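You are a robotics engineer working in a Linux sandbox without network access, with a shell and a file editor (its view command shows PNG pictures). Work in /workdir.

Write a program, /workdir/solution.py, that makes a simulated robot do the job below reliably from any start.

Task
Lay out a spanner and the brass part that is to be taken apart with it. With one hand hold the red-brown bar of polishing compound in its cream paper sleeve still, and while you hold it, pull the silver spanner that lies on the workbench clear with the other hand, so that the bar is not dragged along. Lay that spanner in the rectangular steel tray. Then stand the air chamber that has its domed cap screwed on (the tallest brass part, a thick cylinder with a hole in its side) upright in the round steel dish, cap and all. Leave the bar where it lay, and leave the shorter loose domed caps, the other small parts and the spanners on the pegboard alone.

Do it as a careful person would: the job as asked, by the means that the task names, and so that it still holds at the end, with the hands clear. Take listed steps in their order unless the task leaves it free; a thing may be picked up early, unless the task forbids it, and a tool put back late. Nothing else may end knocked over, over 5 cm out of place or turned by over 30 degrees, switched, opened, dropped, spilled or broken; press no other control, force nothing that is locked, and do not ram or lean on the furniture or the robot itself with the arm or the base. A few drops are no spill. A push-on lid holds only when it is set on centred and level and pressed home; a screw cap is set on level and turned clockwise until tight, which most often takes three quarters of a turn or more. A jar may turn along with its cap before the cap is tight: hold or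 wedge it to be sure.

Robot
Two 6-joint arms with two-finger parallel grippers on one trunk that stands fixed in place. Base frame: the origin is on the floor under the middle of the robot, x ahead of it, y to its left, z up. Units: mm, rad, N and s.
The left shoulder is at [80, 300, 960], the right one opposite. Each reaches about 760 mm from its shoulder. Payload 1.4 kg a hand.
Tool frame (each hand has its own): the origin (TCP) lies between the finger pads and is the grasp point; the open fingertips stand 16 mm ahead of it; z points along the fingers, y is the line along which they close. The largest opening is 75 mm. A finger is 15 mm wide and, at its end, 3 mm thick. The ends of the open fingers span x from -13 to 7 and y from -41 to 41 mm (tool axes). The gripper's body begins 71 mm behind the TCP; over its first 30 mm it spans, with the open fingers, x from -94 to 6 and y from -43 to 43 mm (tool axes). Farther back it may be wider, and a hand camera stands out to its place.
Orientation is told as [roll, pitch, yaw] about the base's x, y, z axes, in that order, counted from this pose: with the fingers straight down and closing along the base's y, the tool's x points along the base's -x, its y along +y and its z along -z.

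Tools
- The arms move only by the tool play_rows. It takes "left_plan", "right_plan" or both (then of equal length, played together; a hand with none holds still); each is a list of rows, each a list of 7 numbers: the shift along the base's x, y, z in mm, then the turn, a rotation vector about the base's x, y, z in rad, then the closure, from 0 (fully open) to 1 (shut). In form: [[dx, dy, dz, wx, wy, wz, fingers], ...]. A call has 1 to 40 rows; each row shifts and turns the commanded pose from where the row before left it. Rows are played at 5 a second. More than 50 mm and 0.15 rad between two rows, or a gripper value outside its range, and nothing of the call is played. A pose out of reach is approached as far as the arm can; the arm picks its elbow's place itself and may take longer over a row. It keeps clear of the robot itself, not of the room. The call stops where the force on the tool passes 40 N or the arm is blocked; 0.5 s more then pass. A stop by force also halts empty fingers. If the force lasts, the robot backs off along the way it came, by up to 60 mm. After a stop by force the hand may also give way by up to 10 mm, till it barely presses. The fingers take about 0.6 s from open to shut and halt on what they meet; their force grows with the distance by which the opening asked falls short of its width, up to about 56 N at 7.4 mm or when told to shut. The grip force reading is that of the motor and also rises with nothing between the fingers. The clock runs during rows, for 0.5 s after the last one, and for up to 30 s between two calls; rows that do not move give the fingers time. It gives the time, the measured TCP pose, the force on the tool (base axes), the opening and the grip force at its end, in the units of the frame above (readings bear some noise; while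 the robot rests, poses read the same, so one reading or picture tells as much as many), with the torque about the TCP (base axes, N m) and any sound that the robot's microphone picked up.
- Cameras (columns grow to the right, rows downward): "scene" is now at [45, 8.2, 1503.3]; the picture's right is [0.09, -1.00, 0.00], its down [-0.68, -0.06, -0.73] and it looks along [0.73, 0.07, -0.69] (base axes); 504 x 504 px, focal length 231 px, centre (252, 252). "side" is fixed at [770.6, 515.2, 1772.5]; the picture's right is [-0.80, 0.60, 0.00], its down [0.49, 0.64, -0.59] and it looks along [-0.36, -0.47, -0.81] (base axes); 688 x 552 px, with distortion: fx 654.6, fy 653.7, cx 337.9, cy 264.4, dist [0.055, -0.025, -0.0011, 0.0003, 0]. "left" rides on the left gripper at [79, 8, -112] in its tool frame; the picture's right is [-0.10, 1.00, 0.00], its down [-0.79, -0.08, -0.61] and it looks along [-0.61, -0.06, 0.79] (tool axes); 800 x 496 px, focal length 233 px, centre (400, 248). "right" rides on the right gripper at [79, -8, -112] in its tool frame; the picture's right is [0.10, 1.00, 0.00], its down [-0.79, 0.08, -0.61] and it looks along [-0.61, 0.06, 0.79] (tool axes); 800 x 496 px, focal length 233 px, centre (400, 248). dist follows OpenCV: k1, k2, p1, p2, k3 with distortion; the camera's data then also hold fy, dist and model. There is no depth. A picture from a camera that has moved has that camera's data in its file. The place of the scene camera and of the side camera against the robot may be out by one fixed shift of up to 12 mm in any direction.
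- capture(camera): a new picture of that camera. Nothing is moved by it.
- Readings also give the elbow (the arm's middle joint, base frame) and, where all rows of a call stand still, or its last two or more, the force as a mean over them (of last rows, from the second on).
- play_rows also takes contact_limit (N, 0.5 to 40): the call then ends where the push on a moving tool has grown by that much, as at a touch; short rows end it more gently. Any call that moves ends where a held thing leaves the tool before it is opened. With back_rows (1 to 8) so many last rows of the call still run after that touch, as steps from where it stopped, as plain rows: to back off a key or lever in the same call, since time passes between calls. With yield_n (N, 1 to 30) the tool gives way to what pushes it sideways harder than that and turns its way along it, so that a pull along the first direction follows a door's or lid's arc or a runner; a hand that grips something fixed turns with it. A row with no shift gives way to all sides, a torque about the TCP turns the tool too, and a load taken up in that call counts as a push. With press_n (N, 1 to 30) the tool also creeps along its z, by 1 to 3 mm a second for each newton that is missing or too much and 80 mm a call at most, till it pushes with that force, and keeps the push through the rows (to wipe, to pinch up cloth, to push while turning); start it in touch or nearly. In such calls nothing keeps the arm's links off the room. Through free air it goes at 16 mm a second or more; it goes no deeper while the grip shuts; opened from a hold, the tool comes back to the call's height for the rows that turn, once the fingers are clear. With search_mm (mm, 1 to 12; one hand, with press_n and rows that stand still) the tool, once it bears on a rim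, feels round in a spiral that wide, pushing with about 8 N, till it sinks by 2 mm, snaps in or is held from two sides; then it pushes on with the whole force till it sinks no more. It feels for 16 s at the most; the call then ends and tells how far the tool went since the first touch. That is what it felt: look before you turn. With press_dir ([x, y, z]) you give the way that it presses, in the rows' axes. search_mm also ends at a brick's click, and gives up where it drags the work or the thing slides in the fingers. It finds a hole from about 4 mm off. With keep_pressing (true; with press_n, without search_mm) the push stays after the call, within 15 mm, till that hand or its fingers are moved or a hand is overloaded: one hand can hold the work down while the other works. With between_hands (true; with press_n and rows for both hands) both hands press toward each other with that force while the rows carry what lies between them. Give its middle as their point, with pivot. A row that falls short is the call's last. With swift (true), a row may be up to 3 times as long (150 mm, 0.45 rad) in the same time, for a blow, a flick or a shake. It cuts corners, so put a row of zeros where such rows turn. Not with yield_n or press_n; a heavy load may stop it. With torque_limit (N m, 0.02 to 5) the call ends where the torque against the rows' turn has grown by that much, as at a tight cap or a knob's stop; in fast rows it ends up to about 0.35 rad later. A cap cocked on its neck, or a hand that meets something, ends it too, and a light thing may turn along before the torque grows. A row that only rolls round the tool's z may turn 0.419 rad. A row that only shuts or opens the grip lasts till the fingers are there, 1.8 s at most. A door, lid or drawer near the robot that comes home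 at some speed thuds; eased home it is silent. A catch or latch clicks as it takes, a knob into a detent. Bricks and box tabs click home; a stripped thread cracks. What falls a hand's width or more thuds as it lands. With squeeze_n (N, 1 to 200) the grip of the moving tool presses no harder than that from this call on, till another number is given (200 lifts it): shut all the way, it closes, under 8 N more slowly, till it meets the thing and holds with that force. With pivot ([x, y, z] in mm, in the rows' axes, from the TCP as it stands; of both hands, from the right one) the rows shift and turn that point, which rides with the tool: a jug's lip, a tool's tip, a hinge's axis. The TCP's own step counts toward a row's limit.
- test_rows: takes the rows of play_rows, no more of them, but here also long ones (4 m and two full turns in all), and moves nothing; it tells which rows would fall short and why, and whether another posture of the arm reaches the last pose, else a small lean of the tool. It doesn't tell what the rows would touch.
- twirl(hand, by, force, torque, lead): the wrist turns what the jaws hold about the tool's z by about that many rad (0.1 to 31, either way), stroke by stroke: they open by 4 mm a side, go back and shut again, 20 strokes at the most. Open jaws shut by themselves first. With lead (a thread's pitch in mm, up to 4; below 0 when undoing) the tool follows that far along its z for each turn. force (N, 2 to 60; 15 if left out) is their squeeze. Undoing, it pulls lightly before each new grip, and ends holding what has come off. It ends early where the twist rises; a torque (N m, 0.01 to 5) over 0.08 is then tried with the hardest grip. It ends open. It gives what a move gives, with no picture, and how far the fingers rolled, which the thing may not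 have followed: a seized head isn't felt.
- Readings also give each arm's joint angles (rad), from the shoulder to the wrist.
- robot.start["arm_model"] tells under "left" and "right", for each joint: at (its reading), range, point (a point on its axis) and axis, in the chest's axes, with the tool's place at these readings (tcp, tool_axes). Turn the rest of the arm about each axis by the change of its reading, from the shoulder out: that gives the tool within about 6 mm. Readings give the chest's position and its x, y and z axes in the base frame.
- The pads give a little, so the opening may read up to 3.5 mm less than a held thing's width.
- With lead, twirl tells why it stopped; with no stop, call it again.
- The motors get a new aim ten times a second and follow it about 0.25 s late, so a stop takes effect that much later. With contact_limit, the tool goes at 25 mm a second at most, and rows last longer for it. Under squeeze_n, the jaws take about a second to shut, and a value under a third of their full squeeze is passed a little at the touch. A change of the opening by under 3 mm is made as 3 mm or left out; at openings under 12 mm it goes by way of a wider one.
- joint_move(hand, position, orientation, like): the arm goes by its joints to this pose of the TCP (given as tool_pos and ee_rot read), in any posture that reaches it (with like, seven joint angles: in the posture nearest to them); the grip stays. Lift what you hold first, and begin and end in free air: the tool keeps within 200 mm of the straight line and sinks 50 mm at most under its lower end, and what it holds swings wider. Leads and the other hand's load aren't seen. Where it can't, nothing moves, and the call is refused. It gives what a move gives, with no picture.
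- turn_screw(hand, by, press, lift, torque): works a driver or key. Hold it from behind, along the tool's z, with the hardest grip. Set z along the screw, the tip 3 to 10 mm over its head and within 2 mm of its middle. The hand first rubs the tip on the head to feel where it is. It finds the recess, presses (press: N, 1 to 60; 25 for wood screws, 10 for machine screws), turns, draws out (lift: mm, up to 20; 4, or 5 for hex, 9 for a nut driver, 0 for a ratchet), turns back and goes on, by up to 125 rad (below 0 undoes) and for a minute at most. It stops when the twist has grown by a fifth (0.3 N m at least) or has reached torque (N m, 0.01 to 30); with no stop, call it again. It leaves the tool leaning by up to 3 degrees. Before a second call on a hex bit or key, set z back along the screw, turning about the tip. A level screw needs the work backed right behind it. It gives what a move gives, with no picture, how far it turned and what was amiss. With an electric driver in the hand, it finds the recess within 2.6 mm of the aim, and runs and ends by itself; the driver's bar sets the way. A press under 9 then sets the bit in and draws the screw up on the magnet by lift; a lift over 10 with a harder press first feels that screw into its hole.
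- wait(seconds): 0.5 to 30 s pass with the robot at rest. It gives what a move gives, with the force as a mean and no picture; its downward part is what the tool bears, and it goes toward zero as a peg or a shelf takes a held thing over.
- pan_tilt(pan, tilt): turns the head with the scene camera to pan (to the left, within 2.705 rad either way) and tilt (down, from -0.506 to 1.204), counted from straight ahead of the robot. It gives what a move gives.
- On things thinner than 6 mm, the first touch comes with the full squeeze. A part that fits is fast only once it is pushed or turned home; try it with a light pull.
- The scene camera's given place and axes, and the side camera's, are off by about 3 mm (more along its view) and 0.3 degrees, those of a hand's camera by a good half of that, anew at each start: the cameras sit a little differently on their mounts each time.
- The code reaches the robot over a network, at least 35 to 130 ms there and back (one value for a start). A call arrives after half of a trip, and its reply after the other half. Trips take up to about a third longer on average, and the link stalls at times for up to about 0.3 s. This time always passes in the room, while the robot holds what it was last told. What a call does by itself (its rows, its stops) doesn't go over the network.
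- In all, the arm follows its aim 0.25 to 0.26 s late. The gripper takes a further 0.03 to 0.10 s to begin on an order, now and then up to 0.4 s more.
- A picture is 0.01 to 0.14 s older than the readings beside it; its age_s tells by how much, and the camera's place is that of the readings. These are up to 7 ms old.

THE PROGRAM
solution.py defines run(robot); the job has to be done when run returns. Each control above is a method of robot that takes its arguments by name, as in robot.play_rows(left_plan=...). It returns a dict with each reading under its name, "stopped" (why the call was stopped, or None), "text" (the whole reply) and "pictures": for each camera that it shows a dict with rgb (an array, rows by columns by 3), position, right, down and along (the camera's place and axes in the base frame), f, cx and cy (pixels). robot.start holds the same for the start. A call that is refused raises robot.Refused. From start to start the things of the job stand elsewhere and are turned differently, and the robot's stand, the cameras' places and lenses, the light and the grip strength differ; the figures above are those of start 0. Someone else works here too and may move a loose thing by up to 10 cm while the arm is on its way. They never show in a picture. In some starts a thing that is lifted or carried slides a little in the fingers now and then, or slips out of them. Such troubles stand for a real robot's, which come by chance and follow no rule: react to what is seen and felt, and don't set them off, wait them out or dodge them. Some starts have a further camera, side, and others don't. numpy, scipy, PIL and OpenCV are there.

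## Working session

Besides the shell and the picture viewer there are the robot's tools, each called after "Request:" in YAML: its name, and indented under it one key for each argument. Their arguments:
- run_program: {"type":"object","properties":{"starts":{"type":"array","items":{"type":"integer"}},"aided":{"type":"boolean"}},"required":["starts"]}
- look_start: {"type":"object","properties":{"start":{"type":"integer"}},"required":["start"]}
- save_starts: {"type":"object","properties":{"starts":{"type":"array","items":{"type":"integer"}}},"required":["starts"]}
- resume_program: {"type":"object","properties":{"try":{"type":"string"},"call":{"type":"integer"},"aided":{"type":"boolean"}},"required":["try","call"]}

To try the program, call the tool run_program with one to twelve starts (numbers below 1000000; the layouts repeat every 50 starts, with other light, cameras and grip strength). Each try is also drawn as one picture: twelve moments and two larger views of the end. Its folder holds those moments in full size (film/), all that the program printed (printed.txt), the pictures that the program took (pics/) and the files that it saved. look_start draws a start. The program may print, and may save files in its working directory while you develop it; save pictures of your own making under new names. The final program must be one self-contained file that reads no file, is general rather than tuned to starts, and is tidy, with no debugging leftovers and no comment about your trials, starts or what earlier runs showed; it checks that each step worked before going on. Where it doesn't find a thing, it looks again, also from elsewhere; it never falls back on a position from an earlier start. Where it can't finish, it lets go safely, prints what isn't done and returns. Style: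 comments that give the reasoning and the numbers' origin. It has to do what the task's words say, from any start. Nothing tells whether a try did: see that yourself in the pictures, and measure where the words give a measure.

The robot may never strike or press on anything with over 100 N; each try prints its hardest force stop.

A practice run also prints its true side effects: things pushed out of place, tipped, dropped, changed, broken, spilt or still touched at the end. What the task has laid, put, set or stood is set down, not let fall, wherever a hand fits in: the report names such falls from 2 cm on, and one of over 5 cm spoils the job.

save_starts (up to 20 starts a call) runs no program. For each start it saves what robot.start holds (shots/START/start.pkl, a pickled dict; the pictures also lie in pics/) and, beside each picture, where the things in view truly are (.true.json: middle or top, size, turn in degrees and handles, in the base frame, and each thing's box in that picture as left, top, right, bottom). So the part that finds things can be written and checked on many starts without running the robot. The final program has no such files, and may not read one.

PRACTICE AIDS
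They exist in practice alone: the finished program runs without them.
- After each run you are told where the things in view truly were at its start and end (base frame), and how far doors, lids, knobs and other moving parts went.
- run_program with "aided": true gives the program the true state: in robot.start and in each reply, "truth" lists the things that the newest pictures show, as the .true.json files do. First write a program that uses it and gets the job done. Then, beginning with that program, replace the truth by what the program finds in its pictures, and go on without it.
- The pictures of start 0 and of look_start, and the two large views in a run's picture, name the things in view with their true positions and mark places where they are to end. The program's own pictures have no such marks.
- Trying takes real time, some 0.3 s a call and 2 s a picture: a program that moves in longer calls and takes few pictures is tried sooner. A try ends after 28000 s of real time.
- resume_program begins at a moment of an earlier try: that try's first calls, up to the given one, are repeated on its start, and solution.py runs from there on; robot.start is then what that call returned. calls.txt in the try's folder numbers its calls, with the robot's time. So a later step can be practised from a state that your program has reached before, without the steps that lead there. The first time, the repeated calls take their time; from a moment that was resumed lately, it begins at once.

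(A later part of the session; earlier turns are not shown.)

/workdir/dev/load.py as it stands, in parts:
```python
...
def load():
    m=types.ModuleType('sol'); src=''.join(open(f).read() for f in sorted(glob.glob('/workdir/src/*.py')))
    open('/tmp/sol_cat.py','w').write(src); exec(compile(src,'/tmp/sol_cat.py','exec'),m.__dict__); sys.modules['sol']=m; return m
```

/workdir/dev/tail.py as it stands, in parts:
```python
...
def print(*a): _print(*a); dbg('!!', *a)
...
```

Request:
run_program:
  starts: [119,120,121,122,124,125]
  aided: true

```text
start 119: the program ran to its end; ended at 283 s after 157 calls; force stops 0; side effects: chamber tipped; chamber was dropped, not set down; air chamber was let fall 7 cm into its place; picture: runs/019_start119/film.png
truly, at the start (base frame, mm): bar of polishing compound middle [485.0, 57.0, 893.0], turned -177.0 degrees; 13 mm spanner middle [580.0, -75.0, 884.0], turned -139.0 degrees; parts tray top [524.0, -278.0, 884.0], turned -21.0 degrees; air chamber middle [550.0, 190.0, 901.0], turned -90.0 degrees; dish top [481.0, 381.0, 894.0], turned 84.0 degrees; steel parts dish middle [481.0, 381.0, 901.0], turned 84.0 degrees; steel parts tray middle [524.0, -278.0, 891.0], turned -21.0 degrees; domed cap middle [550.0, 190.0, 942.0], turned -90.0 degrees; threaded pipe nipple middle [638.0, 248.0, 886.0], turned -77.0 degrees; threaded pipe nipple middle [643.0, 236.0, 886.0], turned -77.0 degrees; threaded pipe nipple middle [649.0, 224.0, 886.0], turned -77.0 degrees; threaded pipe nipple middle [652.0, 210.0, 886.0], turned -81.0 degrees; threaded pipe nipple middle [653.0, 197.0, 886.0], turned -81.0 degrees; tin of wax middle [630.0, -470.0, 891.0], turned -90.0 degrees; vent button middle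 [670.0, -335.0, 912.0], slid to -0.0 (shut 0.0, open 4.0); lid of the wax tin middle [630.0, -470.0, 900.0], turned -90.0 degrees
truly, at the end (base frame, mm): bar of polishing compound middle [485.0, 57.0, 893.0], turned -177.0 degrees; 13 mm spanner middle [580.0, -75.0, 884.0], turned -139.0 degrees; parts tray top [524.0, -278.0, 884.0], turned -21.0 degrees; air chamber middle [540.0, 201.0, 895.0], turned -163.0 degrees; dish top [481.0, 381.0, 894.0], turned 84.0 degrees; steel parts dish middle [481.0, 381.0, 901.0], turned 84.0 degrees; steel parts tray middle [524.0, -278.0, 891.0], turned -21.0 degrees; clamp ram middle [690.0, -280.0, 1050.0], slid to 0.0 (shut 0.0, open 32.0); domed cap middle [565.0, 168.0, 895.0], turned 175.0 degrees; hand pump middle [680.0, -380.0, 1003.0], slid to -0.0 (shut 0.0, open 40.0); clamp lever middle [710.0, -258.0, 1090.0], turned to 0.0 degrees (shut 0.0, open 90.0); sealing pad middle [690.0, -280.0, 983.0], slid to -0.0 (shut 0.0, open 13.0); threaded pipe nipple middle [638.0, 248.0, 886.0], turned -77.0 degrees; threaded pipe nipple middle [643.0, 236.0, 886.0], turned -77.0 degrees; vent button middle [670.0, -335.0, 912.0], slid to -0.0 (shut 0.0, open 4.0); threaded pipe nipple middle [649.0, 224.0, 886.0], turned -77.0 degrees
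truly, parts that move: vent button slides from 0 (shut) to 4 (open) mm: -0 at the start, -0 to -0 on the way, -0 at the end; sealing pad slides from 0 (shut) to 13 (open) mm: -0 at the start, -0 to -0 on the way, -0 at the end; hand pump slides from 0 (shut) to 40 (open) mm: -0 at the start, -0 to -0 on the way, -0 at the end; clamp ram slides from 0 (shut) to 32 (open) mm: 0 at the start, 0 to 0 on the way, 0 at the end; clamp lever turns from 0 (shut) to 90 (open) degrees: 0 at the start, 0 to 0 on the way, 0 at the end
Trying again: the chamber has slipped out.
Trying again: there is no room to set the chamber down.
Trying again: the dish is nowhere to be seen.
Trying again: the dish is nowhere to be seen.
Trying again: the dish is nowhere to be seen.
Trying again: the dish is nowhere to be seen.
Trying again: the dish is nowhere to be seen.
Trying again: the dish is nowhere to be seen.
Trying again: the dish is nowhere to be seen.
Trying again: the dish is nowhere to be seen.
Trying again: the dish is nowhere to be seen.
Trying again: the dish is nowhere to be seen.
Not done, as the dish is nowhere to be seen: the spanner is not in the tray and the chamber is not in the dish.

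start 120: the program ran to its end; ended at 262 s after 136 calls; force stops 0; side effects: chamber tipped; picture: runs/019_start120/film.png
truly, at the start (base frame, mm): bar of polishing compound middle [460.0, 43.0, 893.0], turned 54.0 degrees; 13 mm spanner middle [547.0, -141.0, 884.0], turned 53.0 degrees; parts tray top [461.0, -370.0, 884.0], turned -78.0 degrees; air chamber middle [600.0, 140.0, 901.0], turned -90.0 degrees; dish top [521.0, 362.0, 894.0], turned 0.0 degrees; steel parts tray middle [461.0, -370.0, 891.0], turned -78.0 degrees; steel parts dish middle [521.0, 362.0, 901.0], turned 0.0 degrees; domed cap middle [600.0, 140.0, 942.0], turned -90.0 degrees; threaded pipe nipple middle [688.0, 198.0, 886.0], turned -77.0 degrees; threaded pipe nipple middle [693.0, 186.0, 886.0], turned -77.0 degrees; threaded pipe nipple middle [699.0, 174.0, 886.0], turned -77.0 degrees; threaded pipe nipple middle [702.0, 160.0, 886.0], turned -81.0 degrees; threaded pipe nipple middle [703.0, 147.0, 886.0], turned -81.0 degrees; vent button middle [720.0, -385.0, 912.0], slid to -0.0 (shut 0.0, open 4.0); threaded pipe nipple middle [729.0, 214.0, 886.0], turned -73.0 degrees; threaded pipe nipple middle [709.0, 135.0, 886.0], turned -79.0 degrees
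truly, at the end (base frame, mm): bar of polishing compound middle [460.0, 43.0, 893.0], turned 54.0 degrees; 13 mm spanner middle [547.0, -141.0, 884.0], turned 53.0 degrees; parts tray top [461.0, -370.0, 884.0], turned -78.0 degrees; air chamber middle [569.0, 193.0, 895.0], turned 164.0 degrees; dish top [521.0, 362.0, 894.0], turned 0.0 degrees; steel parts tray middle [461.0, -370.0, 891.0], turned -78.0 degrees; steel parts dish middle [521.0, 362.0, 901.0], turned 0.0 degrees; domed cap middle [558.0, 153.0, 895.0], turned 164.0 degrees; clamp ram middle [740.0, -330.0, 1050.0], slid to 0.0 (shut 0.0, open 32.0); clamp lever middle [760.0, -308.0, 1090.0], turned to 0.0 degrees (shut 0.0, open 90.0); sealing pad middle [740.0, -330.0, 983.0], slid to -0.0 (shut 0.0, open 13.0); hand pump middle [730.0, -430.0, 1003.0], slid to -0.0 (shut 0.0, open 40.0); threaded pipe nipple middle [688.0, 198.0, 886.0], turned -77.0 degrees; vent button middle [720.0, -385.0, 912.0], slid to -0.0 (shut 0.0, open 4.0); threaded pipe nipple middle [693.0, 186.0, 886.0], turned -77.0 degrees; threaded pipe nipple middle [699.0, 174.0, 886.0], turned -77.0 degrees
truly, parts that move: vent button slides from 0 (shut) to 4 (open) mm: -0 at the start, -0 to -0 on the way, -0 at the end; sealing pad slides from 0 (shut) to 13 (open) mm: -0 at the start, -0 to -0 on the way, -0 at the end; clamp ram slides from 0 (shut) to 32 (open) mm: 0 at the start, 0 to 0 on the way, 0 at the end; hand pump slides from 0 (shut) to 40 (open) mm: -0 at the start, -0 to -0 on the way, -0 at the end; clamp lever turns from 0 (shut) to 90 (open) degrees: 0 at the start, 0 to 0 on the way, 0 at the end
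Trying again: the chamber has slipped out.
Trying again: there is no room to set the chamber down.
Trying again: there is no room to set the chamber down.
Trying again: there is no room to set the chamber down.
Trying again: there is no room to set the chamber down.
Trying again: there is no room to set the chamber down.
Trying again: there is no room to set the chamber down.
Trying again: there is no room to set the chamber down.
Trying again: there is no room to set the chamber down.
Trying again: there is no room to set the chamber down.
Trying again: there is no room to set the chamber down.
Trying again: there is no room to set the chamber down.
Not done, as there is no room to set the chamber down: the spanner is not in the tray and the chamber is not in the dish.

start 121: the program ran to its end; ended at 236 s after 139 calls; force stops 0; side effects: chamber was dropped, not set down; air chamber was let fall 6 cm into its place; picture: runs/019_start121/film.png
truly, at the start (base frame, mm): bar of polishing compound middle [351.0, 96.0, 893.0], turned 127.0 degrees; 13 mm spanner middle [527.0, -115.0, 884.0], turned -171.0 degrees; parts tray top [470.0, -317.0, 884.0], turned -41.0 degrees; air chamber middle [500.0, 190.0, 901.0], turned -90.0 degrees; dish top [389.0, 314.0, 894.0], turned -165.0 degrees; steel parts dish middle [389.0, 314.0, 901.0], turned -165.0 degrees; domed cap middle [500.0, 190.0, 942.0], turned -90.0 degrees; steel parts tray middle [470.0, -317.0, 891.0], turned -41.0 degrees; threaded pipe nipple middle [588.0, 248.0, 886.0], turned -77.0 degrees; threaded pipe nipple middle [593.0, 236.0, 886.0], turned -77.0 degrees; threaded pipe nipple middle [599.0, 224.0, 886.0], turned -77.0 degrees; threaded pipe nipple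 middle [602.0, 210.0, 886.0], turned -81.0 degrees; threaded pipe nipple middle [603.0, 197.0, 886.0], turned -81.0 degrees; threaded pipe nipple middle [609.0, 185.0, 886.0], turned -79.0 degrees; threaded pipe nipple middle [629.0, 264.0, 886.0], turned -73.0 degrees; threaded pipe nipple middle [610.0, 172.0, 886.0], turned -80.0 degrees
truly, at the end (base frame, mm): bar of polishing compound middle [351.0, 96.0, 893.0], turned 127.0 degrees; 13 mm spanner middle [527.0, -115.0, 884.0], turned -171.0 degrees; parts tray top [470.0, -317.0, 884.0], turned -41.0 degrees; air chamber middle [401.0, 300.0, 915.0], turned 149.0 degrees; dish top [398.0, 302.0, 894.0], turned 172.0 degrees; domed cap middle [401.0, 300.0, 956.0], turned 149.0 degrees; steel parts tray middle [470.0, -317.0, 891.0], turned -41.0 degrees; steel parts dish middle [398.0, 302.0, 901.0], turned 172.0 degrees; clamp ram middle [640.0, -280.0, 1050.0], slid to 0.0 (shut 0.0, open 32.0); hand pump middle [630.0, -380.0, 1003.0], slid to -0.0 (shut 0.0, open 40.0); clamp lever middle [660.0, -258.0, 1090.0], turned to 0.0 degrees (shut 0.0, open 90.0); sealing pad middle [640.0, -280.0, 983.0], slid to -0.0 (shut 0.0, open 13.0); vent button middle [620.0, -335.0, 912.0], slid to -0.0 (shut 0.0, open 4.0); threaded pipe nipple middle [588.0, 248.0, 886.0], turned -77.0 degrees; threaded pipe nipple middle [593.0, 236.0, 886.0], turned -77.0 degrees; threaded pipe nipple middle [599.0, 224.0, 886.0], turned -77.0 degrees
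truly, parts that move: hand pump slides from 0 (shut) to 40 (open) mm: -0 at the start, -0 to -0 on the way, -0 at the end; vent button slides from 0 (shut) to 4 (open) mm: -0 at the start, -0 to -0 on the way, -0 at the end; bristles of the tube brush slides from 0 (shut) to 3 (open) mm: -0 at the start, -0 to -0 on the way, -0 at the end; clamp ram slides from 0 (shut) to 32 (open) mm: 0 at the start, 0 to 0 on the way, 0 at the end; clamp lever turns from 0 (shut) to 90 (open) degrees: 0 at the start, 0 to 0 on the way, 0 at the end; sealing pad slides from 0 (shut) to 13 (open) mm: -0 at the start, -0 to -0 on the way, -0 at the end
Trying again: the chamber has slipped out.
Trying again: the chamber has slipped out.
Trying again: there is no grip that would bring the chamber to the dish.
Done: the spanner lies in the tray and the chamber stands in the dish.

start 122: the program ran to its end; ended at 180 s after 116 calls; force stops 0; side effects: chamber tipped; chamber was dropped, not set down; air chamber was let fall 8 cm into its place; picture: runs/019_start122/film.png
truly, at the start (base frame, mm): bar of polishing compound middle [451.0, 106.0, 893.0], turned -95.0 degrees; 13 mm spanner middle [642.0, -95.0, 884.0], turned 174.0 degrees; parts tray top [475.0, -404.0, 884.0], turned -172.0 degrees; air chamber middle [600.0, 140.0, 901.0], turned -90.0 degrees; dish top [543.0, 296.0, 894.0], turned -145.0 degrees; steel parts tray middle [475.0, -404.0, 891.0], turned -172.0 degrees; steel parts dish middle [543.0, 296.0, 901.0], turned -145.0 degrees; domed cap middle [600.0, 140.0, 942.0], turned -90.0 degrees; threaded pipe nipple middle [688.0, 198.0, 886.0], turned -77.0 degrees; threaded pipe nipple middle [693.0, 186.0, 886.0], turned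 -77.0 degrees; threaded pipe nipple middle [699.0, 174.0, 886.0], turned -77.0 degrees; threaded pipe nipple middle [702.0, 160.0, 886.0], turned -81.0 degrees; threaded pipe nipple middle [703.0, 147.0, 886.0], turned -81.0 degrees; vent button middle [720.0, -385.0, 912.0], slid to -0.0 (shut 0.0, open 4.0); threaded pipe nipple middle [729.0, 214.0, 886.0], turned -73.0 degrees; threaded pipe nipple middle [709.0, 135.0, 886.0], turned -79.0 degrees
truly, at the end (base frame, mm): bar of polishing compound middle [451.0, 106.0, 893.0], turned -95.0 degrees; 13 mm spanner middle [642.0, -95.0, 884.0], turned 174.0 degrees; parts tray top [475.0, -404.0, 884.0], turned -172.0 degrees; air chamber middle [556.0, 245.0, 909.0], turned -153.0 degrees; dish top [552.0, 263.0, 894.0], turned -142.0 degrees; domed cap middle [538.0, 282.0, 909.0], turned -153.0 degrees; steel parts dish middle [552.0, 263.0, 901.0], turned -142.0 degrees; steel parts tray middle [475.0, -404.0, 891.0], turned -172.0 degrees; clamp ram middle [740.0, -330.0, 1050.0], slid to 0.0 (shut 0.0, open 32.0); clamp lever middle [760.0, -308.0, 1090.0], turned to 0.0 degrees (shut 0.0, open 90.0); sealing pad middle [740.0, -330.0, 983.0], slid to -0.0 (shut 0.0, open 13.0); hand pump middle [730.0, -430.0, 1003.0], slid to -0.0 (shut 0.0, open 40.0); threaded pipe nipple middle [688.0, 198.0, 886.0], turned -77.0 degrees; vent button middle [720.0, -385.0, 912.0], slid to -0.0 (shut 0.0, open 4.0); threaded pipe nipple middle [693.0, 186.0, 886.0], turned -77.0 degrees; threaded pipe nipple middle [699.0, 174.0, 886.0], turned -77.0 degrees
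truly, parts that move: vent button slides from 0 (shut) to 4 (open) mm: -0 at the start, -0 to -0 on the way, -0 at the end; parts scale tare button slides from 0 (shut) to 2 (open) mm: -0 at the start, -0 to -0 on the way, -0 at the end; sealing pad slides from 0 (shut) to 13 (open) mm: -0 at the start, -0 to -0 on the way, -0 at the end; clamp ram slides from 0 (shut) to 32 (open) mm: 0 at the start, 0 to 0 on the way, 0 at the end; hand pump slides from 0 (shut) to 40 (open) mm: -0 at the start, -0 to -0 on the way, -0 at the end; clamp lever turns from 0 (shut) to 90 (open) degrees: 0 at the start, 0 to 0 on the way, 0 at the end; cleaner timer turns from 0 (shut) to 270 (open) degrees: 0 at the start, 0 to 0 on the way, 0 at the end
Trying again: the chamber has slipped out.
Trying again: the fingers missed the chamber.
Trying again: there is no room to set the chamber down.
Trying again: there is no room to set the chamber down.
Trying again: there is no room to set the chamber down.
Trying again: there is no room to set the chamber down.
Trying again: there is no room to set the chamber down.
Trying again: there is no room to set the chamber down.
Trying again: there is no room to set the chamber down.
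Trying again: there is no room to set the chamber down.
Trying again: there is no room to set the chamber down.
Trying again: there is no room to set the chamber down.
Not done, as there is no room to set the chamber down: the spanner is not in the tray and the chamber is not in the dish.

start 124: the program did not end by itself; ended at 160 s after 106 calls; force stops 0; side effects: chamber tipped; chamber is still touched; chamber was dropped, not set down; air chamber was let fall 7 cm into its place; picture: runs/019_start124/film.png
truly, at the start (base frame, mm): bar of polishing compound middle [414.0, 145.0, 893.0], turned 103.0 degrees; 13 mm spanner middle [461.0, -32.0, 884.0], turned -89.0 degrees; parts tray top [519.0, -291.0, 884.0], turned 156.0 degrees; air chamber middle [550.0, 190.0, 901.0], turned -90.0 degrees; dish top [485.0, 405.0, 894.0], turned -145.0 degrees; steel parts dish middle [485.0, 405.0, 901.0], turned -145.0 degrees; steel parts tray middle [519.0, -291.0, 891.0], turned 156.0 degrees; domed cap middle [550.0, 190.0, 942.0], turned -90.0 degrees; threaded pipe nipple middle [638.0, 248.0, 886.0], turned -77.0 degrees; threaded pipe nipple middle [643.0, 236.0, 886.0], turned -77.0 degrees; threaded pipe nipple middle [649.0, 224.0, 886.0], turned -77.0 degrees; threaded pipe nipple middle [652.0, 210.0, 886.0], turned -81.0 degrees; threaded pipe nipple middle [653.0, 197.0, 886.0], turned -81.0 degrees; tin of wax middle [630.0, -470.0, 891.0], turned -90.0 degrees; lid of the wax tin middle [630.0, -470.0, 900.0], turned -90.0 degrees; vent button middle [670.0, -335.0, 912.0], slid to -0.0 (shut 0.0, open 4.0)
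truly, at the end (base frame, mm): bar of polishing compound middle [414.0, 145.0, 893.0], turned 103.0 degrees; 13 mm spanner middle [461.0, -32.0, 884.0], turned -89.0 degrees; parts tray top [519.0, -291.0, 884.0], turned 156.0 degrees; air chamber middle [569.0, 282.0, 945.0], turned -139.0 degrees; dish top [485.0, 405.0, 894.0], turned -145.0 degrees; domed cap middle [597.0, 252.0, 945.0], turned -139.0 degrees; threaded pipe nipple middle [640.0, 248.0, 886.0], turned -74.0 degrees; threaded pipe nipple middle [643.0, 236.0, 886.0], turned -77.0 degrees; threaded pipe nipple middle [649.0, 224.0, 886.0], turned -77.0 degrees; threaded pipe nipple middle [652.0, 210.0, 886.0], turned -81.0 degrees; threaded pipe nipple middle [681.0, 265.0, 886.0], turned -73.0 degrees; threaded pipe nipple middle [653.0, 197.0, 886.0], turned -81.0 degrees; threaded pipe nipple middle [688.0, 251.0, 886.0], turned -80.0 degrees; threaded pipe nipple middle [692.0, 239.0, 886.0], turned -81.0 degrees; threaded pipe nipple middle [659.0, 185.0, 886.0], turned -79.0 degrees; threaded pipe nipple middle [694.0, 226.0, 886.0], turned -81.0 degrees
truly, parts that move: vent button slides from 0 (shut) to 4 (open) mm: -0 at the start, -0 to -0 on the way, -0 at the end; sealing pad slides from 0 (shut) to 13 (open) mm: -0 at the start, -0 to -0 on the way, -0 at the end; hand pump slides from 0 (shut) to 40 (open) mm: -0 at the start, -0 to -0 on the way, -0 at the end; clamp ram slides from 0 (shut) to 32 (open) mm: 0 at the start, 0 to 0 on the way, 0 at the end; clamp lever turns from 0 (shut) to 90 (open) degrees: 0 at the start, 0 to 0 on the way, 0 at the end
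Trying again: the chamber has slipped out.
Trying again: there is no room to set the chamber down.
Trying again: the dish is nowhere to be seen.
Trying again: the dish is nowhere to be seen.
Trying again: the dish is nowhere to be seen.
Trying again: the dish is nowhere to be seen.
Trying again: the dish is nowhere to be seen.

start 125: the program ran to its end; ended at 389 s after 266 calls; force stops 0; side effects: chamber tipped; chamber was dropped, not set down; picture: runs/019_start125/film.png
truly, at the start (base frame, mm): bar of polishing compound middle [394.0, 173.0, 893.0], turned -139.0 degrees; 13 mm spanner middle [532.0, -32.0, 884.0], turned -29.0 degrees; parts tray top [538.0, -225.0, 884.0], turned -172.0 degrees; air chamber middle [550.0, 240.0, 901.0], turned -90.0 degrees; dish top [470.0, 423.0, 894.0], turned 71.0 degrees; steel parts dish middle [470.0, 423.0, 901.0], turned 71.0 degrees; steel parts tray middle [538.0, -225.0, 891.0], turned -172.0 degrees; domed cap middle [550.0, 240.0, 942.0], turned -90.0 degrees; threaded pipe nipple middle [638.0, 298.0, 886.0], turned -77.0 degrees; threaded pipe nipple middle [643.0, 286.0, 886.0], turned -77.0 degrees; threaded pipe nipple middle [649.0, 274.0, 886.0], turned -77.0 degrees; tin of wax middle [630.0, -420.0, 891.0], turned -90.0 degrees; threaded pipe nipple middle [652.0, 260.0, 886.0], turned -81.0 degrees; lid of the wax tin middle [630.0, -420.0, 900.0], turned -90.0 degrees; threaded pipe nipple middle [653.0, 247.0, 886.0], turned -81.0 degrees; threaded pipe nipple middle [659.0, 235.0, 886.0], turned -79.0 degrees
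truly, at the end (base frame, mm): bar of polishing compound middle [394.0, 173.0, 893.0], turned -139.0 degrees; 13 mm spanner middle [532.0, -32.0, 884.0], turned -29.0 degrees; parts tray top [538.0, -225.0, 884.0], turned -172.0 degrees; air chamber middle [563.0, 200.0, 895.0], turned 35.0 degrees; dish top [470.0, 423.0, 894.0], turned 71.0 degrees; steel parts dish middle [470.0, 423.0, 901.0], turned 71.0 degrees; steel parts tray middle [538.0, -225.0, 891.0], turned -172.0 degrees; hand pump middle [680.0, -330.0, 1003.0], slid to -0.0 (shut 0.0, open 40.0); clamp ram middle [690.0, -230.0, 1050.0], slid to 0.0 (shut 0.0, open 32.0); domed cap middle [587.0, 166.0, 895.0], turned 35.0 degrees; threaded pipe nipple middle [638.0, 298.0, 886.0], turned -77.0 degrees; sealing pad middle [690.0, -230.0, 983.0], slid to -0.0 (shut 0.0, open 13.0); clamp lever middle [710.0, -208.0, 1090.0], turned to 0.0 degrees (shut 0.0, open 90.0); threaded pipe nipple middle [643.0, 286.0, 886.0], turned -77.0 degrees; lid of the wax tin middle [630.0, -420.0, 900.0], turned -90.0 degrees; threaded pipe nipple middle [649.0, 274.0, 886.0], turned -77.0 degrees
truly, parts that move: vent button slides from 0 (shut) to 4 (open) mm: -0 at the start, -0 to -0 on the way, -0 at the end; hand pump slides from 0 (shut) to 40 (open) mm: -0 at the start, -0 to -0 on the way, -0 at the end; sealing pad slides from 0 (shut) to 13 (open) mm: -0 at the start, -0 to -0 on the way, -0 at the end; parts scale tare button slides from 0 (shut) to 2 (open) mm: -0 at the start, -0 to -0 on the way, -0 at the end; clamp ram slides from 0 (shut) to 32 (open) mm: 0 at the start, 0 to 0 on the way, 0 at the end; clamp lever turns from 0 (shut) to 90 (open) degrees: 0 at the start, 0 to 0 on the way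, 0 at the end
Trying again: the chamber has slipped out.
Trying again: the fingers don't get down to the chamber.
Trying again: the fingers don't get down to the chamber.
Trying again: the fingers don't get down to the chamber.
Trying again: the fingers don't get down to the chamber.
Trying again: the fingers don't get down to the chamber.
Trying again: the fingers don't get down to the chamber.
Trying again: the fingers don't get down to the chamber.
Trying again: the fingers don't get down to the chamber.
Trying again: the fingers don't get down to the chamber.
Trying again: the fingers don't get down to the chamber.
Trying again: the fingers don't get down to the chamber.
Not done, as the fingers don't get down to the chamber: the spanner is not in the tray and the chamber is not in the dish.
```

```bash
cd /workdir; sed -n '/DROP/,$p' runs/019_start121/log.txt | grep -v 'view #.* r \|travel right\|release_bar' | cut -c1-175 | head -150
```

```text
  DROP at row 9
   #30 l n11 d[-110.1  124.6   21.7] -> [395.1 306.9 997.6] F[-0.1  1.3 -1.1] op43.7 g0  
   #31 l n5 d[0. 0. 0.] -> [393.5 308.8 997.6] F[ 2.1 -2.1 -0.3] op0.0 g34  
!! Trying again: the chamber has slipped out.
 107s recover chamber the chamber has slip
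 107s find ['chamber', 'dish']
 107s travel left [ 430.  300. 1100.]
   #32 l n9 d[ 38.6 -12.2 105.8] -> [ 431.   295.9 1103.4] F[-1.6  0.1 -1.1] op0.0 g35  
  view #34 l m0.81 [-1.9  2.7 -0.7] [ 1.5  1.6 -2. ]
  found dish [390.4 315.3 880. ] y0 t0 edge 0.48 score 0.41 true [389. 314. 901.] y-165 t0
  TRUTH chamber [401.1 291.7 906.7] y-112 t58
 117s take left chamber 872
  grip u0 z35 yaw-75 tilt0 pitch30
   #36 l n14 d[0. 0. 0.] {'squeeze_n': 200}-> [ 431.1  295.9 1103.4] F[-1.6 -1.3 -2.1] op59.9 g0  
 124s travel left [ 342.1  251.1 1006.4]
   #37 l n13 d[-87.1 -47.5 -96.2] -> [ 344.3  249.5 1007.3] F[ 2.2 -1.8  0.1] op59.9 g0  
  view #38 l m0.84 [3.4 2.6 4.7] [ 2.1  2.3 -1.6]
  TRUTH chamber [401.1 291.7 906.7] y-112 t58 chamber [398.5 290.9 906.7] y-111 t58
   #39 l n2 d[-5.9 -2.6 -4.1] -> [ 338.9  247.7 1004.2] F[ 2.7 -1.5  1.6] op59.9 g0  
   #40 l n4 d[  7.6   2.7 -18.6] -> [346.  248.5 989.4] F[-0.6 -0.5  1.5] op59.9 g0  
   #41 l n4 d[  8.5   5.3 -17.4] -> [354.7 255.  973.1] F[-1.3 -1.6  1.6] op59.9 g0  
   #42 l n4 d[  9.4   2.9 -17.5] -> [364.6 257.6 954.5] F[-0.9 -0.7  2. ] op59.9 g0  
   #43 l n3 d[ 5.1  2.7 -8.5] -> [369.3 259.9 949.5] F[ 0.4 -2.7  3.9] op59.9 g0  
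   #44 l n2 d[ 0.4  0.4 -3.5] -> [372.9 263.  948.3] F[-1.2  1.   3.6] op59.9 g0  
  descended to +23.8 (until 24), off line 4.7
  view #45 l m0.87 [3.2 1.8 4.1] [ 2.2  2.1 -1.9]
  TRUTH chamber [385.7 304.  907.6] y-109 t63 chamber [382.8 303.2 907.6] y-108 t63
   #46 l n3 d[-12.7   6.8  -5.7] -> [369.6 264.1 948.2] F[0.6 0.5 4.7] op59.7 g0  
   #47 l n2 d[-10.5   5.7  -4.8] -> [364.7 264.7 946. ] F[ 1.4 -1.4  6.6] op59.7 g0  
   #48 l n2 d[-6.8  5.1 -2.7] -> [349.9 273.8 939.1] F[-1.  -1.1  6.4] op59.7 g0  
   #49 l n2 d[ 5.2 -2.1  2.5] -> [348.4 274.7 937.4] F[-1.5 -2.6  3.2] op59.9 g0  
   #50 l n2 d[ 6.8 -2.7  3.3] -> [349.3 275.1 938.1] F[-3.5 -1.4  3.3] op59.9 g0  
   #51 l n2 d[ 6.  -3.   2.8] -> [354.9 275.4 943.7] F[-1.9 -1.   4.9] op59.9 g0  
   #52 l n3 d[ 6.4 -2.1 -9.8] -> [359.6 276.2 945.3] F[-3.4 -3.8  9.8] op59.7 g0  
   #53 l n3 d[  2.   -2.8 -11.9] -> [365.4 266.9 926. ] F[-1.3 -4.1  5.8] op59.9 g0  
   #54 l n2 d[ 1.4  8.7 -1.4] -> [367.6 272.3 920.2] F[-3.5 -1.1  5.8] op59.9 g0  
  descended to -3.4 (until 0), off line 4.4
   #55 l n13 d[0. 0. 0.] {'squeeze_n': 25}-> [367.4 273.6 917.7] F[-1.4 -2.2  4.1] op30.0 g25  
  gripped 30.0
   #56 l n5 d[ 0.   0.  42.7] -> [364.1 276.3 946.3] F[-0.7  0.9 -5.9] op30.0 g24  
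   #57 l n3 d[ 3.3 -2.7 14.1] -> [367.6 274.3 959.5] F[ 0.3  0.5 -4.3] op30.0 g25  
 174s put left
  view #58 l m0.87 [3.2 2.5 3.8] [ 2.1  2.4 -1.6] load chamber [371.8 279.2 958.3] y-107 t61 sc 0.29 slip [-15.8  -1.6 -24.1] 0 true [371. 264. 958.] y0 t84
 175s travel left [388.2 317.5 958.6]
  DROP at row 4
   #59 l n6 d[ 4.7 18.  -5.4] -> [372.7 289.7 958.2] F[-3.   0.2 -3. ] op44.0 g0  
   #60 l n5 d[0. 0. 0.] -> [373.7 289.  960. ] F[-0.3 -0.7 -0.8] op0.0 g31  
!! Trying again: the chamber has slipped out.
 185s recover chamber the chamber has slip
   #61 l n14 d[0. 0. 0.] {'squeeze_n': 200}-> [373.7 289.1 960. ] F[ 0.5 -0.7 -1. ] op59.9 g0  
   #62 l n9 d[-36.  -23.1  79.2] -> [ 340.8  267.9 1035.5] F[ 0.9  1.2 -1.8] op59.9 g0  
 191s find ['chamber', 'dish']
 191s travel left [ 430.  300. 1100.]
   #63 l n8 d[86.  29.6 60.7] -> [ 424.7  296.3 1103.1] F[-6.  -1.  -5.9] op59.9 g0  
  view #65 l m0.80 [-1.9  3.1 -0.6] [ 1.6  1.6 -2. ]
  found dish [399.6 302.6 880. ] y0 t0 edge 0.51 score 0.38 true [398. 302. 901.] y172 t0
  TRUTH chamber [374.2 349.8 909. ] y-105 t90
!! Trying again: there is no grip that would bring the chamber to the dish.
 199s recover chamber there is no grip tha
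 199s find ['chamber', 'dish']
 199s travel left [ 430.  300. 1100.]
  view #68 l m0.81 [-1.9  3.2 -0.7] [ 1.6  1.6 -2.1]
  found dish [399.7 302.6 880. ] y0 t0 edge 0.51 score 0.37 true [398. 302. 901.] y172 t0
  TRUTH chamber [374.3 349.9 909. ] y-105 t90
 207s take left chamber 583
  grip u-1 z37 yaw75 tilt0 pitch-60
   #70 l n5 d[0. 0. 0.] {'squeeze_n': 200}-> [ 424.2  296.2 1103. ] F[-3.3 -0.4 -2.6] op48.1 g0  
 212s travel left [ 357.6  291.5 1000.9]
   #71 l n11 d[ -64.7   -8.  -101.5] -> [363.1 288.3 998.6] F[ 2.9 -0.6  1.6] op48.1 g0  
  view #72 l m0.86 [-5.5  2.1 -0.9] [ 0.7  2.2 -2.1]
  TRUTH chamber [374.3 349.9 909. ] y-105 t90 chamber [373.4 349.9 909. ] y-105 t90
   #73 l n4 d[  0.8   6.7 -18.9] -> [361.5 294.2 979.4] F[ 5.1 -1.8  1.6] op48.1 g0  
   #74 l n4 d[  3.9   5.7 -18.9] -> [366.7 299.  964.2] F[ 0.7 -1.8  1.1] op48.1 g0  
   #75 l n4 d[ -0.1   5.  -19.4] -> [366.4 304.9 946.5] F[-0.3 -0.6  2.1] op48.1 g0  
   #76 l n2 d[ 0.7  0.8 -8.5] -> [367.4 306.1 938.5] F[ 0.7 -2.2  1.5] op48.1 g0  
  descended to +24.4 (until 24), off line 0.6
  view #77 l m0.77 [-5.9  0.9 -1.2] [ 0.7  2.2 -2.4]
  TRUTH chamber [374.3 349.9 909. ] y-105 t90 chamber [373.2 350.4 909. ] y-106 t90
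   #78 l n3 d[  0.7   4.2 -11.6] -> [369.  310.5 927.4] F[-0.1 -2.1  2. ] op48.1 g0  
   #79 l n2 d[-0.4  1.3 -6.2] -> [367.7 313.  920.5] F[ 0.  -1.7  1.7] op48.1 g0  
   #80 l n2 d[ 1.3  0.3 -5. ] -> [368.9 312.6 915.3] F[-0.6 -0.5  1.8] op48.1 g0  
  descended to +0.4 (until 0), off line 0.7
   #81 l n12 d[0. 0. 0.] {'squeeze_n': 25}-> [368.6 312.9 915.1] F[-1.6 -0.1  0.7] op30.2 g25  
  gripped 30.2
   #82 l n5 d[ 0.   0.  41.1] -> [365.5 313.3 945. ] F[ 0.1 -0.6 -4.1] op30.2 g25  
   #83 l n2 d[ 3.1 -0.4 11.2] -> [368.9 312.3 957.6] F[-0.8 -0.6 -4.2] op30.2 g26  
 237s put left
  view #84 l m0.84 [-5.4  0.6 -1.9] [ 0.7  2.2 -2.3] load chamber [373.7 346.4 940.6] y-106 t72 sc 0.52 slip [ 7.3 -0.7  7. ] 17 true [371. 327. 951.] y-16 t90
 244s travel left [496.  176.8 977.9]
   #85 l n33 d[ 132.5 -136.1   22.3] -> [499.8 177.5 981.9] F[-1.3  1.3 -0.9] op30.2 g25  
  view #86 l m0.71 [ 5.9 -1.   1. ] [ 1.7  2.7 -1.7] load chamber [505.2 179.2 944.7] y19 t4 sc 0.54 slip [ 6.3 -1.2  6.3] 15 true [503. 178. 964.] y145 t19
   #87 l n2 d[-7.7  0.   0. ] -> [494.8 175.  970.7] F[ 4.2 -3.5 -1.1] op30.2 g26  
   #88 l n2 d[-3.7  2.   0. ] -> [490.8 178.1 974.4] F[ 6.1 -5.6 -0.7] op30.2 g26  
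   #89 l n3 d[ -0.6  -0.5 -17.3] -> [490.4 176.9 963.6] F[ 0.7 -1.  -0.5] op30.2 g25  
   #90 l n2 d[-0.2  0.7 -6.5] -> [489.  178.4 960.3] F[-2.7  2.5 -0.6] op30.2 g25  
   #91 l n2 d[ 1.2 -0.8 -3.2] -> [489.4 178.1 956.2] F[-1.8  0.4 -0.3] op30.2 g25  
  descended to +39.1 (until 40), off line 0.9
  view #92 l m0.74 [ 4.9 -1.5  0.9] [ 1.9  2.6 -1.7] load chamber [496.9 180.6 917.6] y-14 t0 sc 0.53 slip [ 5.6 -0.8  7.7] 14 true [493. 178. 938.] y142 t15
   #93 l n3 d[  0.8  -0.5 -18.8] -> [492.  176.3 940.2] F[0.1 0.3 1.1] op30.2 g26  
   #94 l n3 d[ -1.8   1.3 -10.8] -> [489.7 177.8 927.4] F[ 1.8 -1.5 -0.2] op30.2 g25  
   #95 l n2 d[ 0.5 -0.2 -5. ] -> [490.6 177.2 923.2] F[-0.4  0.6  1.9] op30.2 g25  
   #96 l n2 d[-0.4  0.4 -5. ] -> [491.8 177.6 921.4] F[-3.3  3.7  1.3] op30.2 g25  
   #97 l n2 d[-1.6  0.  -5. ] -> [492.2 177.6 921.2] F[-0.9 -0.1  1.8] op30.2 g25  
   #98 l n2 d[ 0.  0. -5.] -> [492.7 177.8 920.7] F[-0.3  0.4  3.6] op30.2 g25  
  descended to +2.1 (until -15), off line 2.5
  view #99 l m0.74 [ 5.2 -1.6  1. ] [ 2.1  2.5 -1.7] load chamber [501.7 180.1 883. ] y-171 t2 sc 0.49 slip [ 5.6 -1.   6.8] 14 true [497. 179. 904.] y143 t13
   #100 l n1 d[0. 0. 8.] -> [492.5 177.5 921.1] F[-3.   4.4 -0.2] op30.2 g26  
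   #101 l n6 d[0. 0. 0.] {'squeeze_n': 200}-> [490.  180.3 920.7] F[-1.6  2.7 -0.3] op48.3 g0  
   #102 l n9 d[-25.3 -25.6  82.5] -> [464.7 153.5 990.9] F[ 0.9  0.2 -1.4] op48.3 g0  
   #103 l n3 d[ 0.   1.2 12.3] -> [ 464.8  154.3 1003.8] F[ 2.5 -1.5 -1.4] op48.3 g0  
  view #104 l m0.78 [ 6.2 -1.1  0.9] [ 1.9  2.8 -1.6]
  TRUTH chamber [493.7 175.6 880. ] y0 t0 chamber [491.6 173.9 880. ] y0 t0
 298s travel left [ 430.  300. 1100.]
   #105 l n20 d[-41.  146.8  95.3] -> [ 425.1  301.9 1103.3] F[-2.1  0.5 -5. ] op48.3 g0  
 324s take left chamber 413
  grip u3 z27 yaw-60 tilt0 pitch40
   #106 l n4 d[0. 0. 0.] {'squeeze_n': 200}-> [ 425.3  301.9 1103.6] F[-1.  -0.7 -2.7] op48.3 g0  
 327s travel left [474.7 203.2 992. ]
   #107 l n9 d[  43.2  -97.5 -112.5] -> [ 468.2  206.  1001.1] F[2.1 1.9 2.6] op48.3 g0  
  view #108 l m0.64 [ 3.3  5.  -2.7] [ 1.5  0.6 -1.4]
  TRUTH chamber [493.7 175.6 880. ] y0 t0 chamber [492.1 174.9 880. ] y0 t0
   #109 l n4 d[  5.6 -10.1 -17.1] -> [471.  194.  981.8] F[0.4 0.6 0.6] op48.3 g0  
   #110 l n4 d[  6.6  -4.7 -18.6] -> [479.1 188.9 966.3] F[-0.1  0.8  2.4] op48.3 g0  
   #111 l n4 d[  1.5  -4.8 -19.5] -> [481.  185.2 945.8] F[0.1 1.4 1.5] op48.3 g0  
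   #112 l n3 d[  2.2  -5.5 -13.1] -> [483.8 179.  933. ] F[0.3 1.2 1.3] op48.3 g0  
  descended to +24.0 (until 24), off line 1.0
  view #113 l m0.38 [ 3.3  5.  -2.7] [ 1.5  0.6 -1.4]
  TRUTH chamber [493.7 175.6 880. ] y0 t0 chamber [492.3 174.4 880. ] y0 t0
   #114 l n3 d[  1.6  -3.4 -11.5] -> [485.7 176.  921.5] F[0.6 0.1 1.2] op48.3 g0  
   #115 l n2 d[ 0.7 -2.2 -5.6] -> [487.6 174.8 916.3] F[1.1 0.2 0.3] op48.3 g0  
   #116 l n2 d[-0.4 -2.3 -4.7] -> [486.4 172.5 910. ] F[-0.3  0.5  2.1] op48.3 g0  
  descended to +0.2 (until 0), off line 1.1
   #117 l n12 d[0. 0. 0.] {'squeeze_n': 25}-> [487.4 171.8 909.7] F[1.5 1.8 2.9] op30.0 g24  
  gripped 30.0
   #118 l n6 d[ 0.  0. 55.] -> [480.6 172.4 946.9] F[ 0.7  1.4 -3.1] op30.0 g24  
   #119 l n3 d[ 6.8 -0.6 17.8] -> [488.2 172.5 966.1] F[-1.1 -1.  -3.7] op30.0 g24  
 367s put left
  view #120 l m0.55 [ 3.   2.8 -4.2] [ 1.6  0.8 -1.5] load chamber [488.3 175.3 937.5] y57 t0 sc 0.40 slip [ 1.4 -2.5 -4.6] -1 true [490. 173. 957.] y149 t0
 372s travel left [402.5 302.5 978.4]
   #121 l n9 d[-88.7 127.2  16.5] -> [400.2 300.2 996.5] F[ 0.4 -0.4  2.1] op30.0 g24  
  view #122 l m0.67 [ 3.6  1.5 -3.3] [ 1.2  0.1 -1.9] load chamber [402.1 301.8 968.4] y172 t3 sc 0.41 slip [ 1.7 -2.4 -4.5] -1 true [402. 298. 988.] y149 t2
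  look dish [398.5 303.7 880. ] y0 t0 edge 0.58 col 0.89 free 0.73 true [398. 302. 901.] y172 t0
   #123 l n2 d[-1.9  1.4  0. ] -> [396.6 299.4 990.8] F[-3.  -1.4 -3.2] op30.0 g24  
   #124 l n4 d[  1.2   2.5 -20. ] -> [399.8 301.2 975.2] F[0.1 0.5 0.1] op30.0 g25  
   #125 l n3 d[ -2.    0.7 -13.2] -> [398.1 302.3 960.7] F[0.3 0.  0. ] op30.0 g24  
  descended to +38.7 (until 40), off line 0.5
  view #126 l m0.70 [ 0.6  2.  -1.8] [ 1.3  0.3 -1.9] load chamber [396.1 304.8 934.6] y-159 t0 sc 0.39 slip [ 1.3 -2.1 -4.5] -2 true [399. 300. 953.] y150 t1
  look dish [395.  304.6 880. ] y0 t0 edge 0.54 col 0.73 free 0.50 true [398. 302. 901.] y172 t0
   #127 l n4 d[ -1.   -0.1 -20. ] -> [397.4 301.9 942.3] F[-0.2  0.5  0.5] op30.0 g24  
   #128 l n3 d[ -0.3   0.3 -11.1] -> [397.6 303.  930.8] F[-0.5 -0.8  0.7] op30.0 g24  
```

```bash
cd /workdir; for f in $(grep -l "held thing left\|has slipped" runs/01[1-8]*/log.txt); do echo "== $f"; grep -B3 -m1 "Trying again: the .* has slipped" $f | cut -c1-200; done; python - <<'E'
import pickle
for d,n in (('017_start109',45),('018_start51',30)):
    C=pickle.load(open('/workdir/runs/%s/calls.pkl'%d,'rb')); print(d,C[n][2]['text'][:900]); print()
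E
```

```text
== runs/013_start13/log.txt
   #40 r n2 d[ 3.2  1.8 10.1] -> [605.5 -86.3 912.6] F[-5.8 -3.1 -1.6] op12.6 g31  
   #41 r n7 d[-42.4 -42.4   0. ] -> [ 565.1 -125.4  908. ] F[ 8.9  4.3 -0.4] op12.6 g31  
   #42 r n5 d[ 0.  -0.  42.5] -> [ 566.8 -124.7  945.8] F[0.6 0.2 0.7] op0.0 g2 stopped in row 4 (right hand): the held thing left the tool; the commanded pose is now the measured one {'stopped in row
!! Trying again: the spanner has slipped out.
== runs/013_start23/log.txt
   #39 r n2 d[-1.1  1.3 11.4] -> [ 575.4 -136.6  910.2] F[-3.8 -1.3  0.6] op12.2 g41  
   #40 r n7 d[ 23.  -55.4   0. ] -> [ 596.  -191.5  904. ] F[-5.  -0.9 -0.5] op12.2 g41  
   #41 r n5 d[ 0.   0.  42.4] -> [ 598.2 -190.5  943.2] F[ 0.2 -0.3  0.2] op0.0 g26 stopped in row 4 (right hand): the held thing left the tool; the commanded pose is now the measured one {'stopped in
!! Trying again: the spanner has slipped out.
== runs/014_start51/log.txt
   #41 r n2 d[-1.3 -0.5 11.3] -> [378.5   0.2 908.4] F[-2.2 -2.1 -0.1] op12.4 g40  
   #42 r n2 d[0.4 0.4 7.5] -> [379.1  -0.4 911.7] F[ 4.3  3.  -0.5] op12.4 g40  
   #43 r n12 d[  45.9 -110.9    0. ] -> [402.5 -48.7 911.7] F[-1.8 -0.4 -0.3] op0.0 g0 stopped in row 6 (right hand): the held thing left the tool; the commanded pose is now the measured one {'stopped
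!! Trying again: the spanner has slipped out.
== runs/014_start54/log.txt
   #39 r n2 d[ 0.   0.1 11.6] -> [397.6 -22.7 902.7] F[-4.  -3.2 -1.8] op12.6 g33  
   #40 r n2 d[2.2 0.7 6.4] -> [400.2 -21.4 907.1] F[-3.7 -1.5 -1.6] op12.6 g34  
   #41 r n12 d[   0. -120.    0.] -> [401.3 -87.1 904.9] F[-0.2  0.8 -0.4] op0.0 g0 stopped in row 7 (right hand): the held thing left the tool; the commanded pose is now the measured one {'stopped in
!! Trying again: the spanner has slipped out.
== runs/016_start16/log.txt
== runs/017_start109/log.txt
  view #44 r m0.56 [-4.1  2.7  1.4] [ 0.2  0.6 -1.9] load spanner [ 508.3 -287.1  923.1] y-155 t1 sc 0.39 slip [ 1.8  1.9 -0.5] 0 true [ 511. -291.  926.] y-157 t1
  95s travel right [ 432.  -430.3  951.8]
   #45 r n20 d[ -60.  -134.3   11.1] -> [ 466.  -386.3  984.8] F[ 1.1  0.9 -0.4] op0.0 g2 stopped in row 16 (right hand): the held thing left the tool; the commanded pose is now the measured one {'sto
!! Trying again: the spanner has slipped out.
== runs/017_start56/log.txt
   #42 r n2 d[ 1.3  0.3 11.4] -> [ 595.9 -174.7  901.6] F[-6.6 -2.  -2.6] op12.6 g33  
   #43 r n2 d[4.4 0.6 7.3] -> [ 600.9 -173.6  908.2] F[-5.2 -1.3 -1.4] op12.6 g32  
   #44 r n9 d[-83.1 -34.4   0. ] -> [ 523.4 -204.2  904.8] F[ 0.1  0.1 -0.3] op0.0 g1 stopped in row 8 (right hand): the held thing left the tool; the commanded pose is now the measured one {'stopped 
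!! Trying again: the spanner has slipped out.
== runs/018_start51/log.txt
  view #29 l m0.80 [-1.8 12.2 -8.1] [-3.6  3.7  2. ] load chamber [546.7 244.1 931.8] y-166 t2 sc 0.50 slip [ 1.  -2.7 -3.9] -3 true [548. 238. 950.] y-90 t1
 106s travel left [439.5 429.1 978.8]
   #30 l n14 d[-106.9  182.4   22.2] -> [ 446.7  415.2 1006.6] F[ 1.  -0.6  1.1] op0.0 g39 stopped in row 14 (left hand): the held thing left the tool; the commanded pose is now the measured one {'sto
!! Trying again: the chamber has slipped out.
017_start109 clock: 78.2
left_tool_pos: [600.7, -3.6, 911.2]
left_ee_rot: [0.473, 0.323, -2.243]
left_force: [-2.7, 2.1, 0.3]
left_wrist_torque: [0.11, 0.05, 0.07]
left_opening: 40.9
left_grasp_force: 7.3
left_joint angles: [0.653, 1.051, 0.0, 0.714, 0.878, 1.847, -1.74]
left_elbow: [258.0, 149.1, 1091.1]
right_tool_pos: [466.0, -386.3, 984.8]
right_ee_rot: [0.096, -0.599, -1.185]
right_force: [1.1, 0.9, -0.4]
right_wrist_torque: [-0.02, 0.0, 0.01]
right_opening: 0.0
right_grasp_force: 2.0
right_joint angles: [-0.106, 0.271, 0.0, 1.539, 0.929, 2.035, 0.951]
right_elbow: [150.1, -310.0, 1214.1]
right joints allow a turn about the tool's z of: [1.047, -3.142]
chest position: [-0.1, 0.1, 960.0]
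chest axes: [[1.0, 0.0, 0.0], [0.0, 1.0, 0.0], [0.0, 0.0, 1.0]]
head pan, tilt: [0.0, 0.449]
stopped in row 16 (right hand): the held thing left the tool; the commanded pose is now the measured one

018_start51 clock: 55.6
left_tool_pos: [446.7, 415.2, 1006.6]
left_ee_rot: [-0.032, -0.611, 1.286]
left_force: [1.0, -0.6, 1.1]
left_wrist_torque: [0.01, 0.01, 0.01]
left_opening: 0.0
left_grasp_force: 38.8
left_joint angles: [-0.162, 0.288, 0.0, 1.422, 1.105, 2.098, 1.026]
left_elbow: [153.9, 315.0, 1213.0]
right_tool_pos: [429.3, -302.7, 1101.0]
right_ee_rot: [0.014, -0.489, -0.017]
right_force: [0.8, -1.7, 0.5]
right_wrist_torque: [0.01, -0.01, -0.04]
right_opening: 75.0
right_grasp_force: 0.0
right_joint angles: [-0.014, 0.194, 0.0, 1.143, 1.316, 1.557, 0.003]
right_elbow: [130.9, -301.0, 1219.0]
left joints allow a turn about the tool's z of: [3.142, -0.873]
chest position: [-0.1, 0.2, 960.1]
chest axes: [[1.0, 0.0, 0.0], [0.0, 1.0, 0.0], [0.0, 0.0, 1.0]]
head pan, tilt: [0.002, 0.45]
stopped in row 14 (left hand): the held thing left the tool; the commanded pose is now the measured one
```

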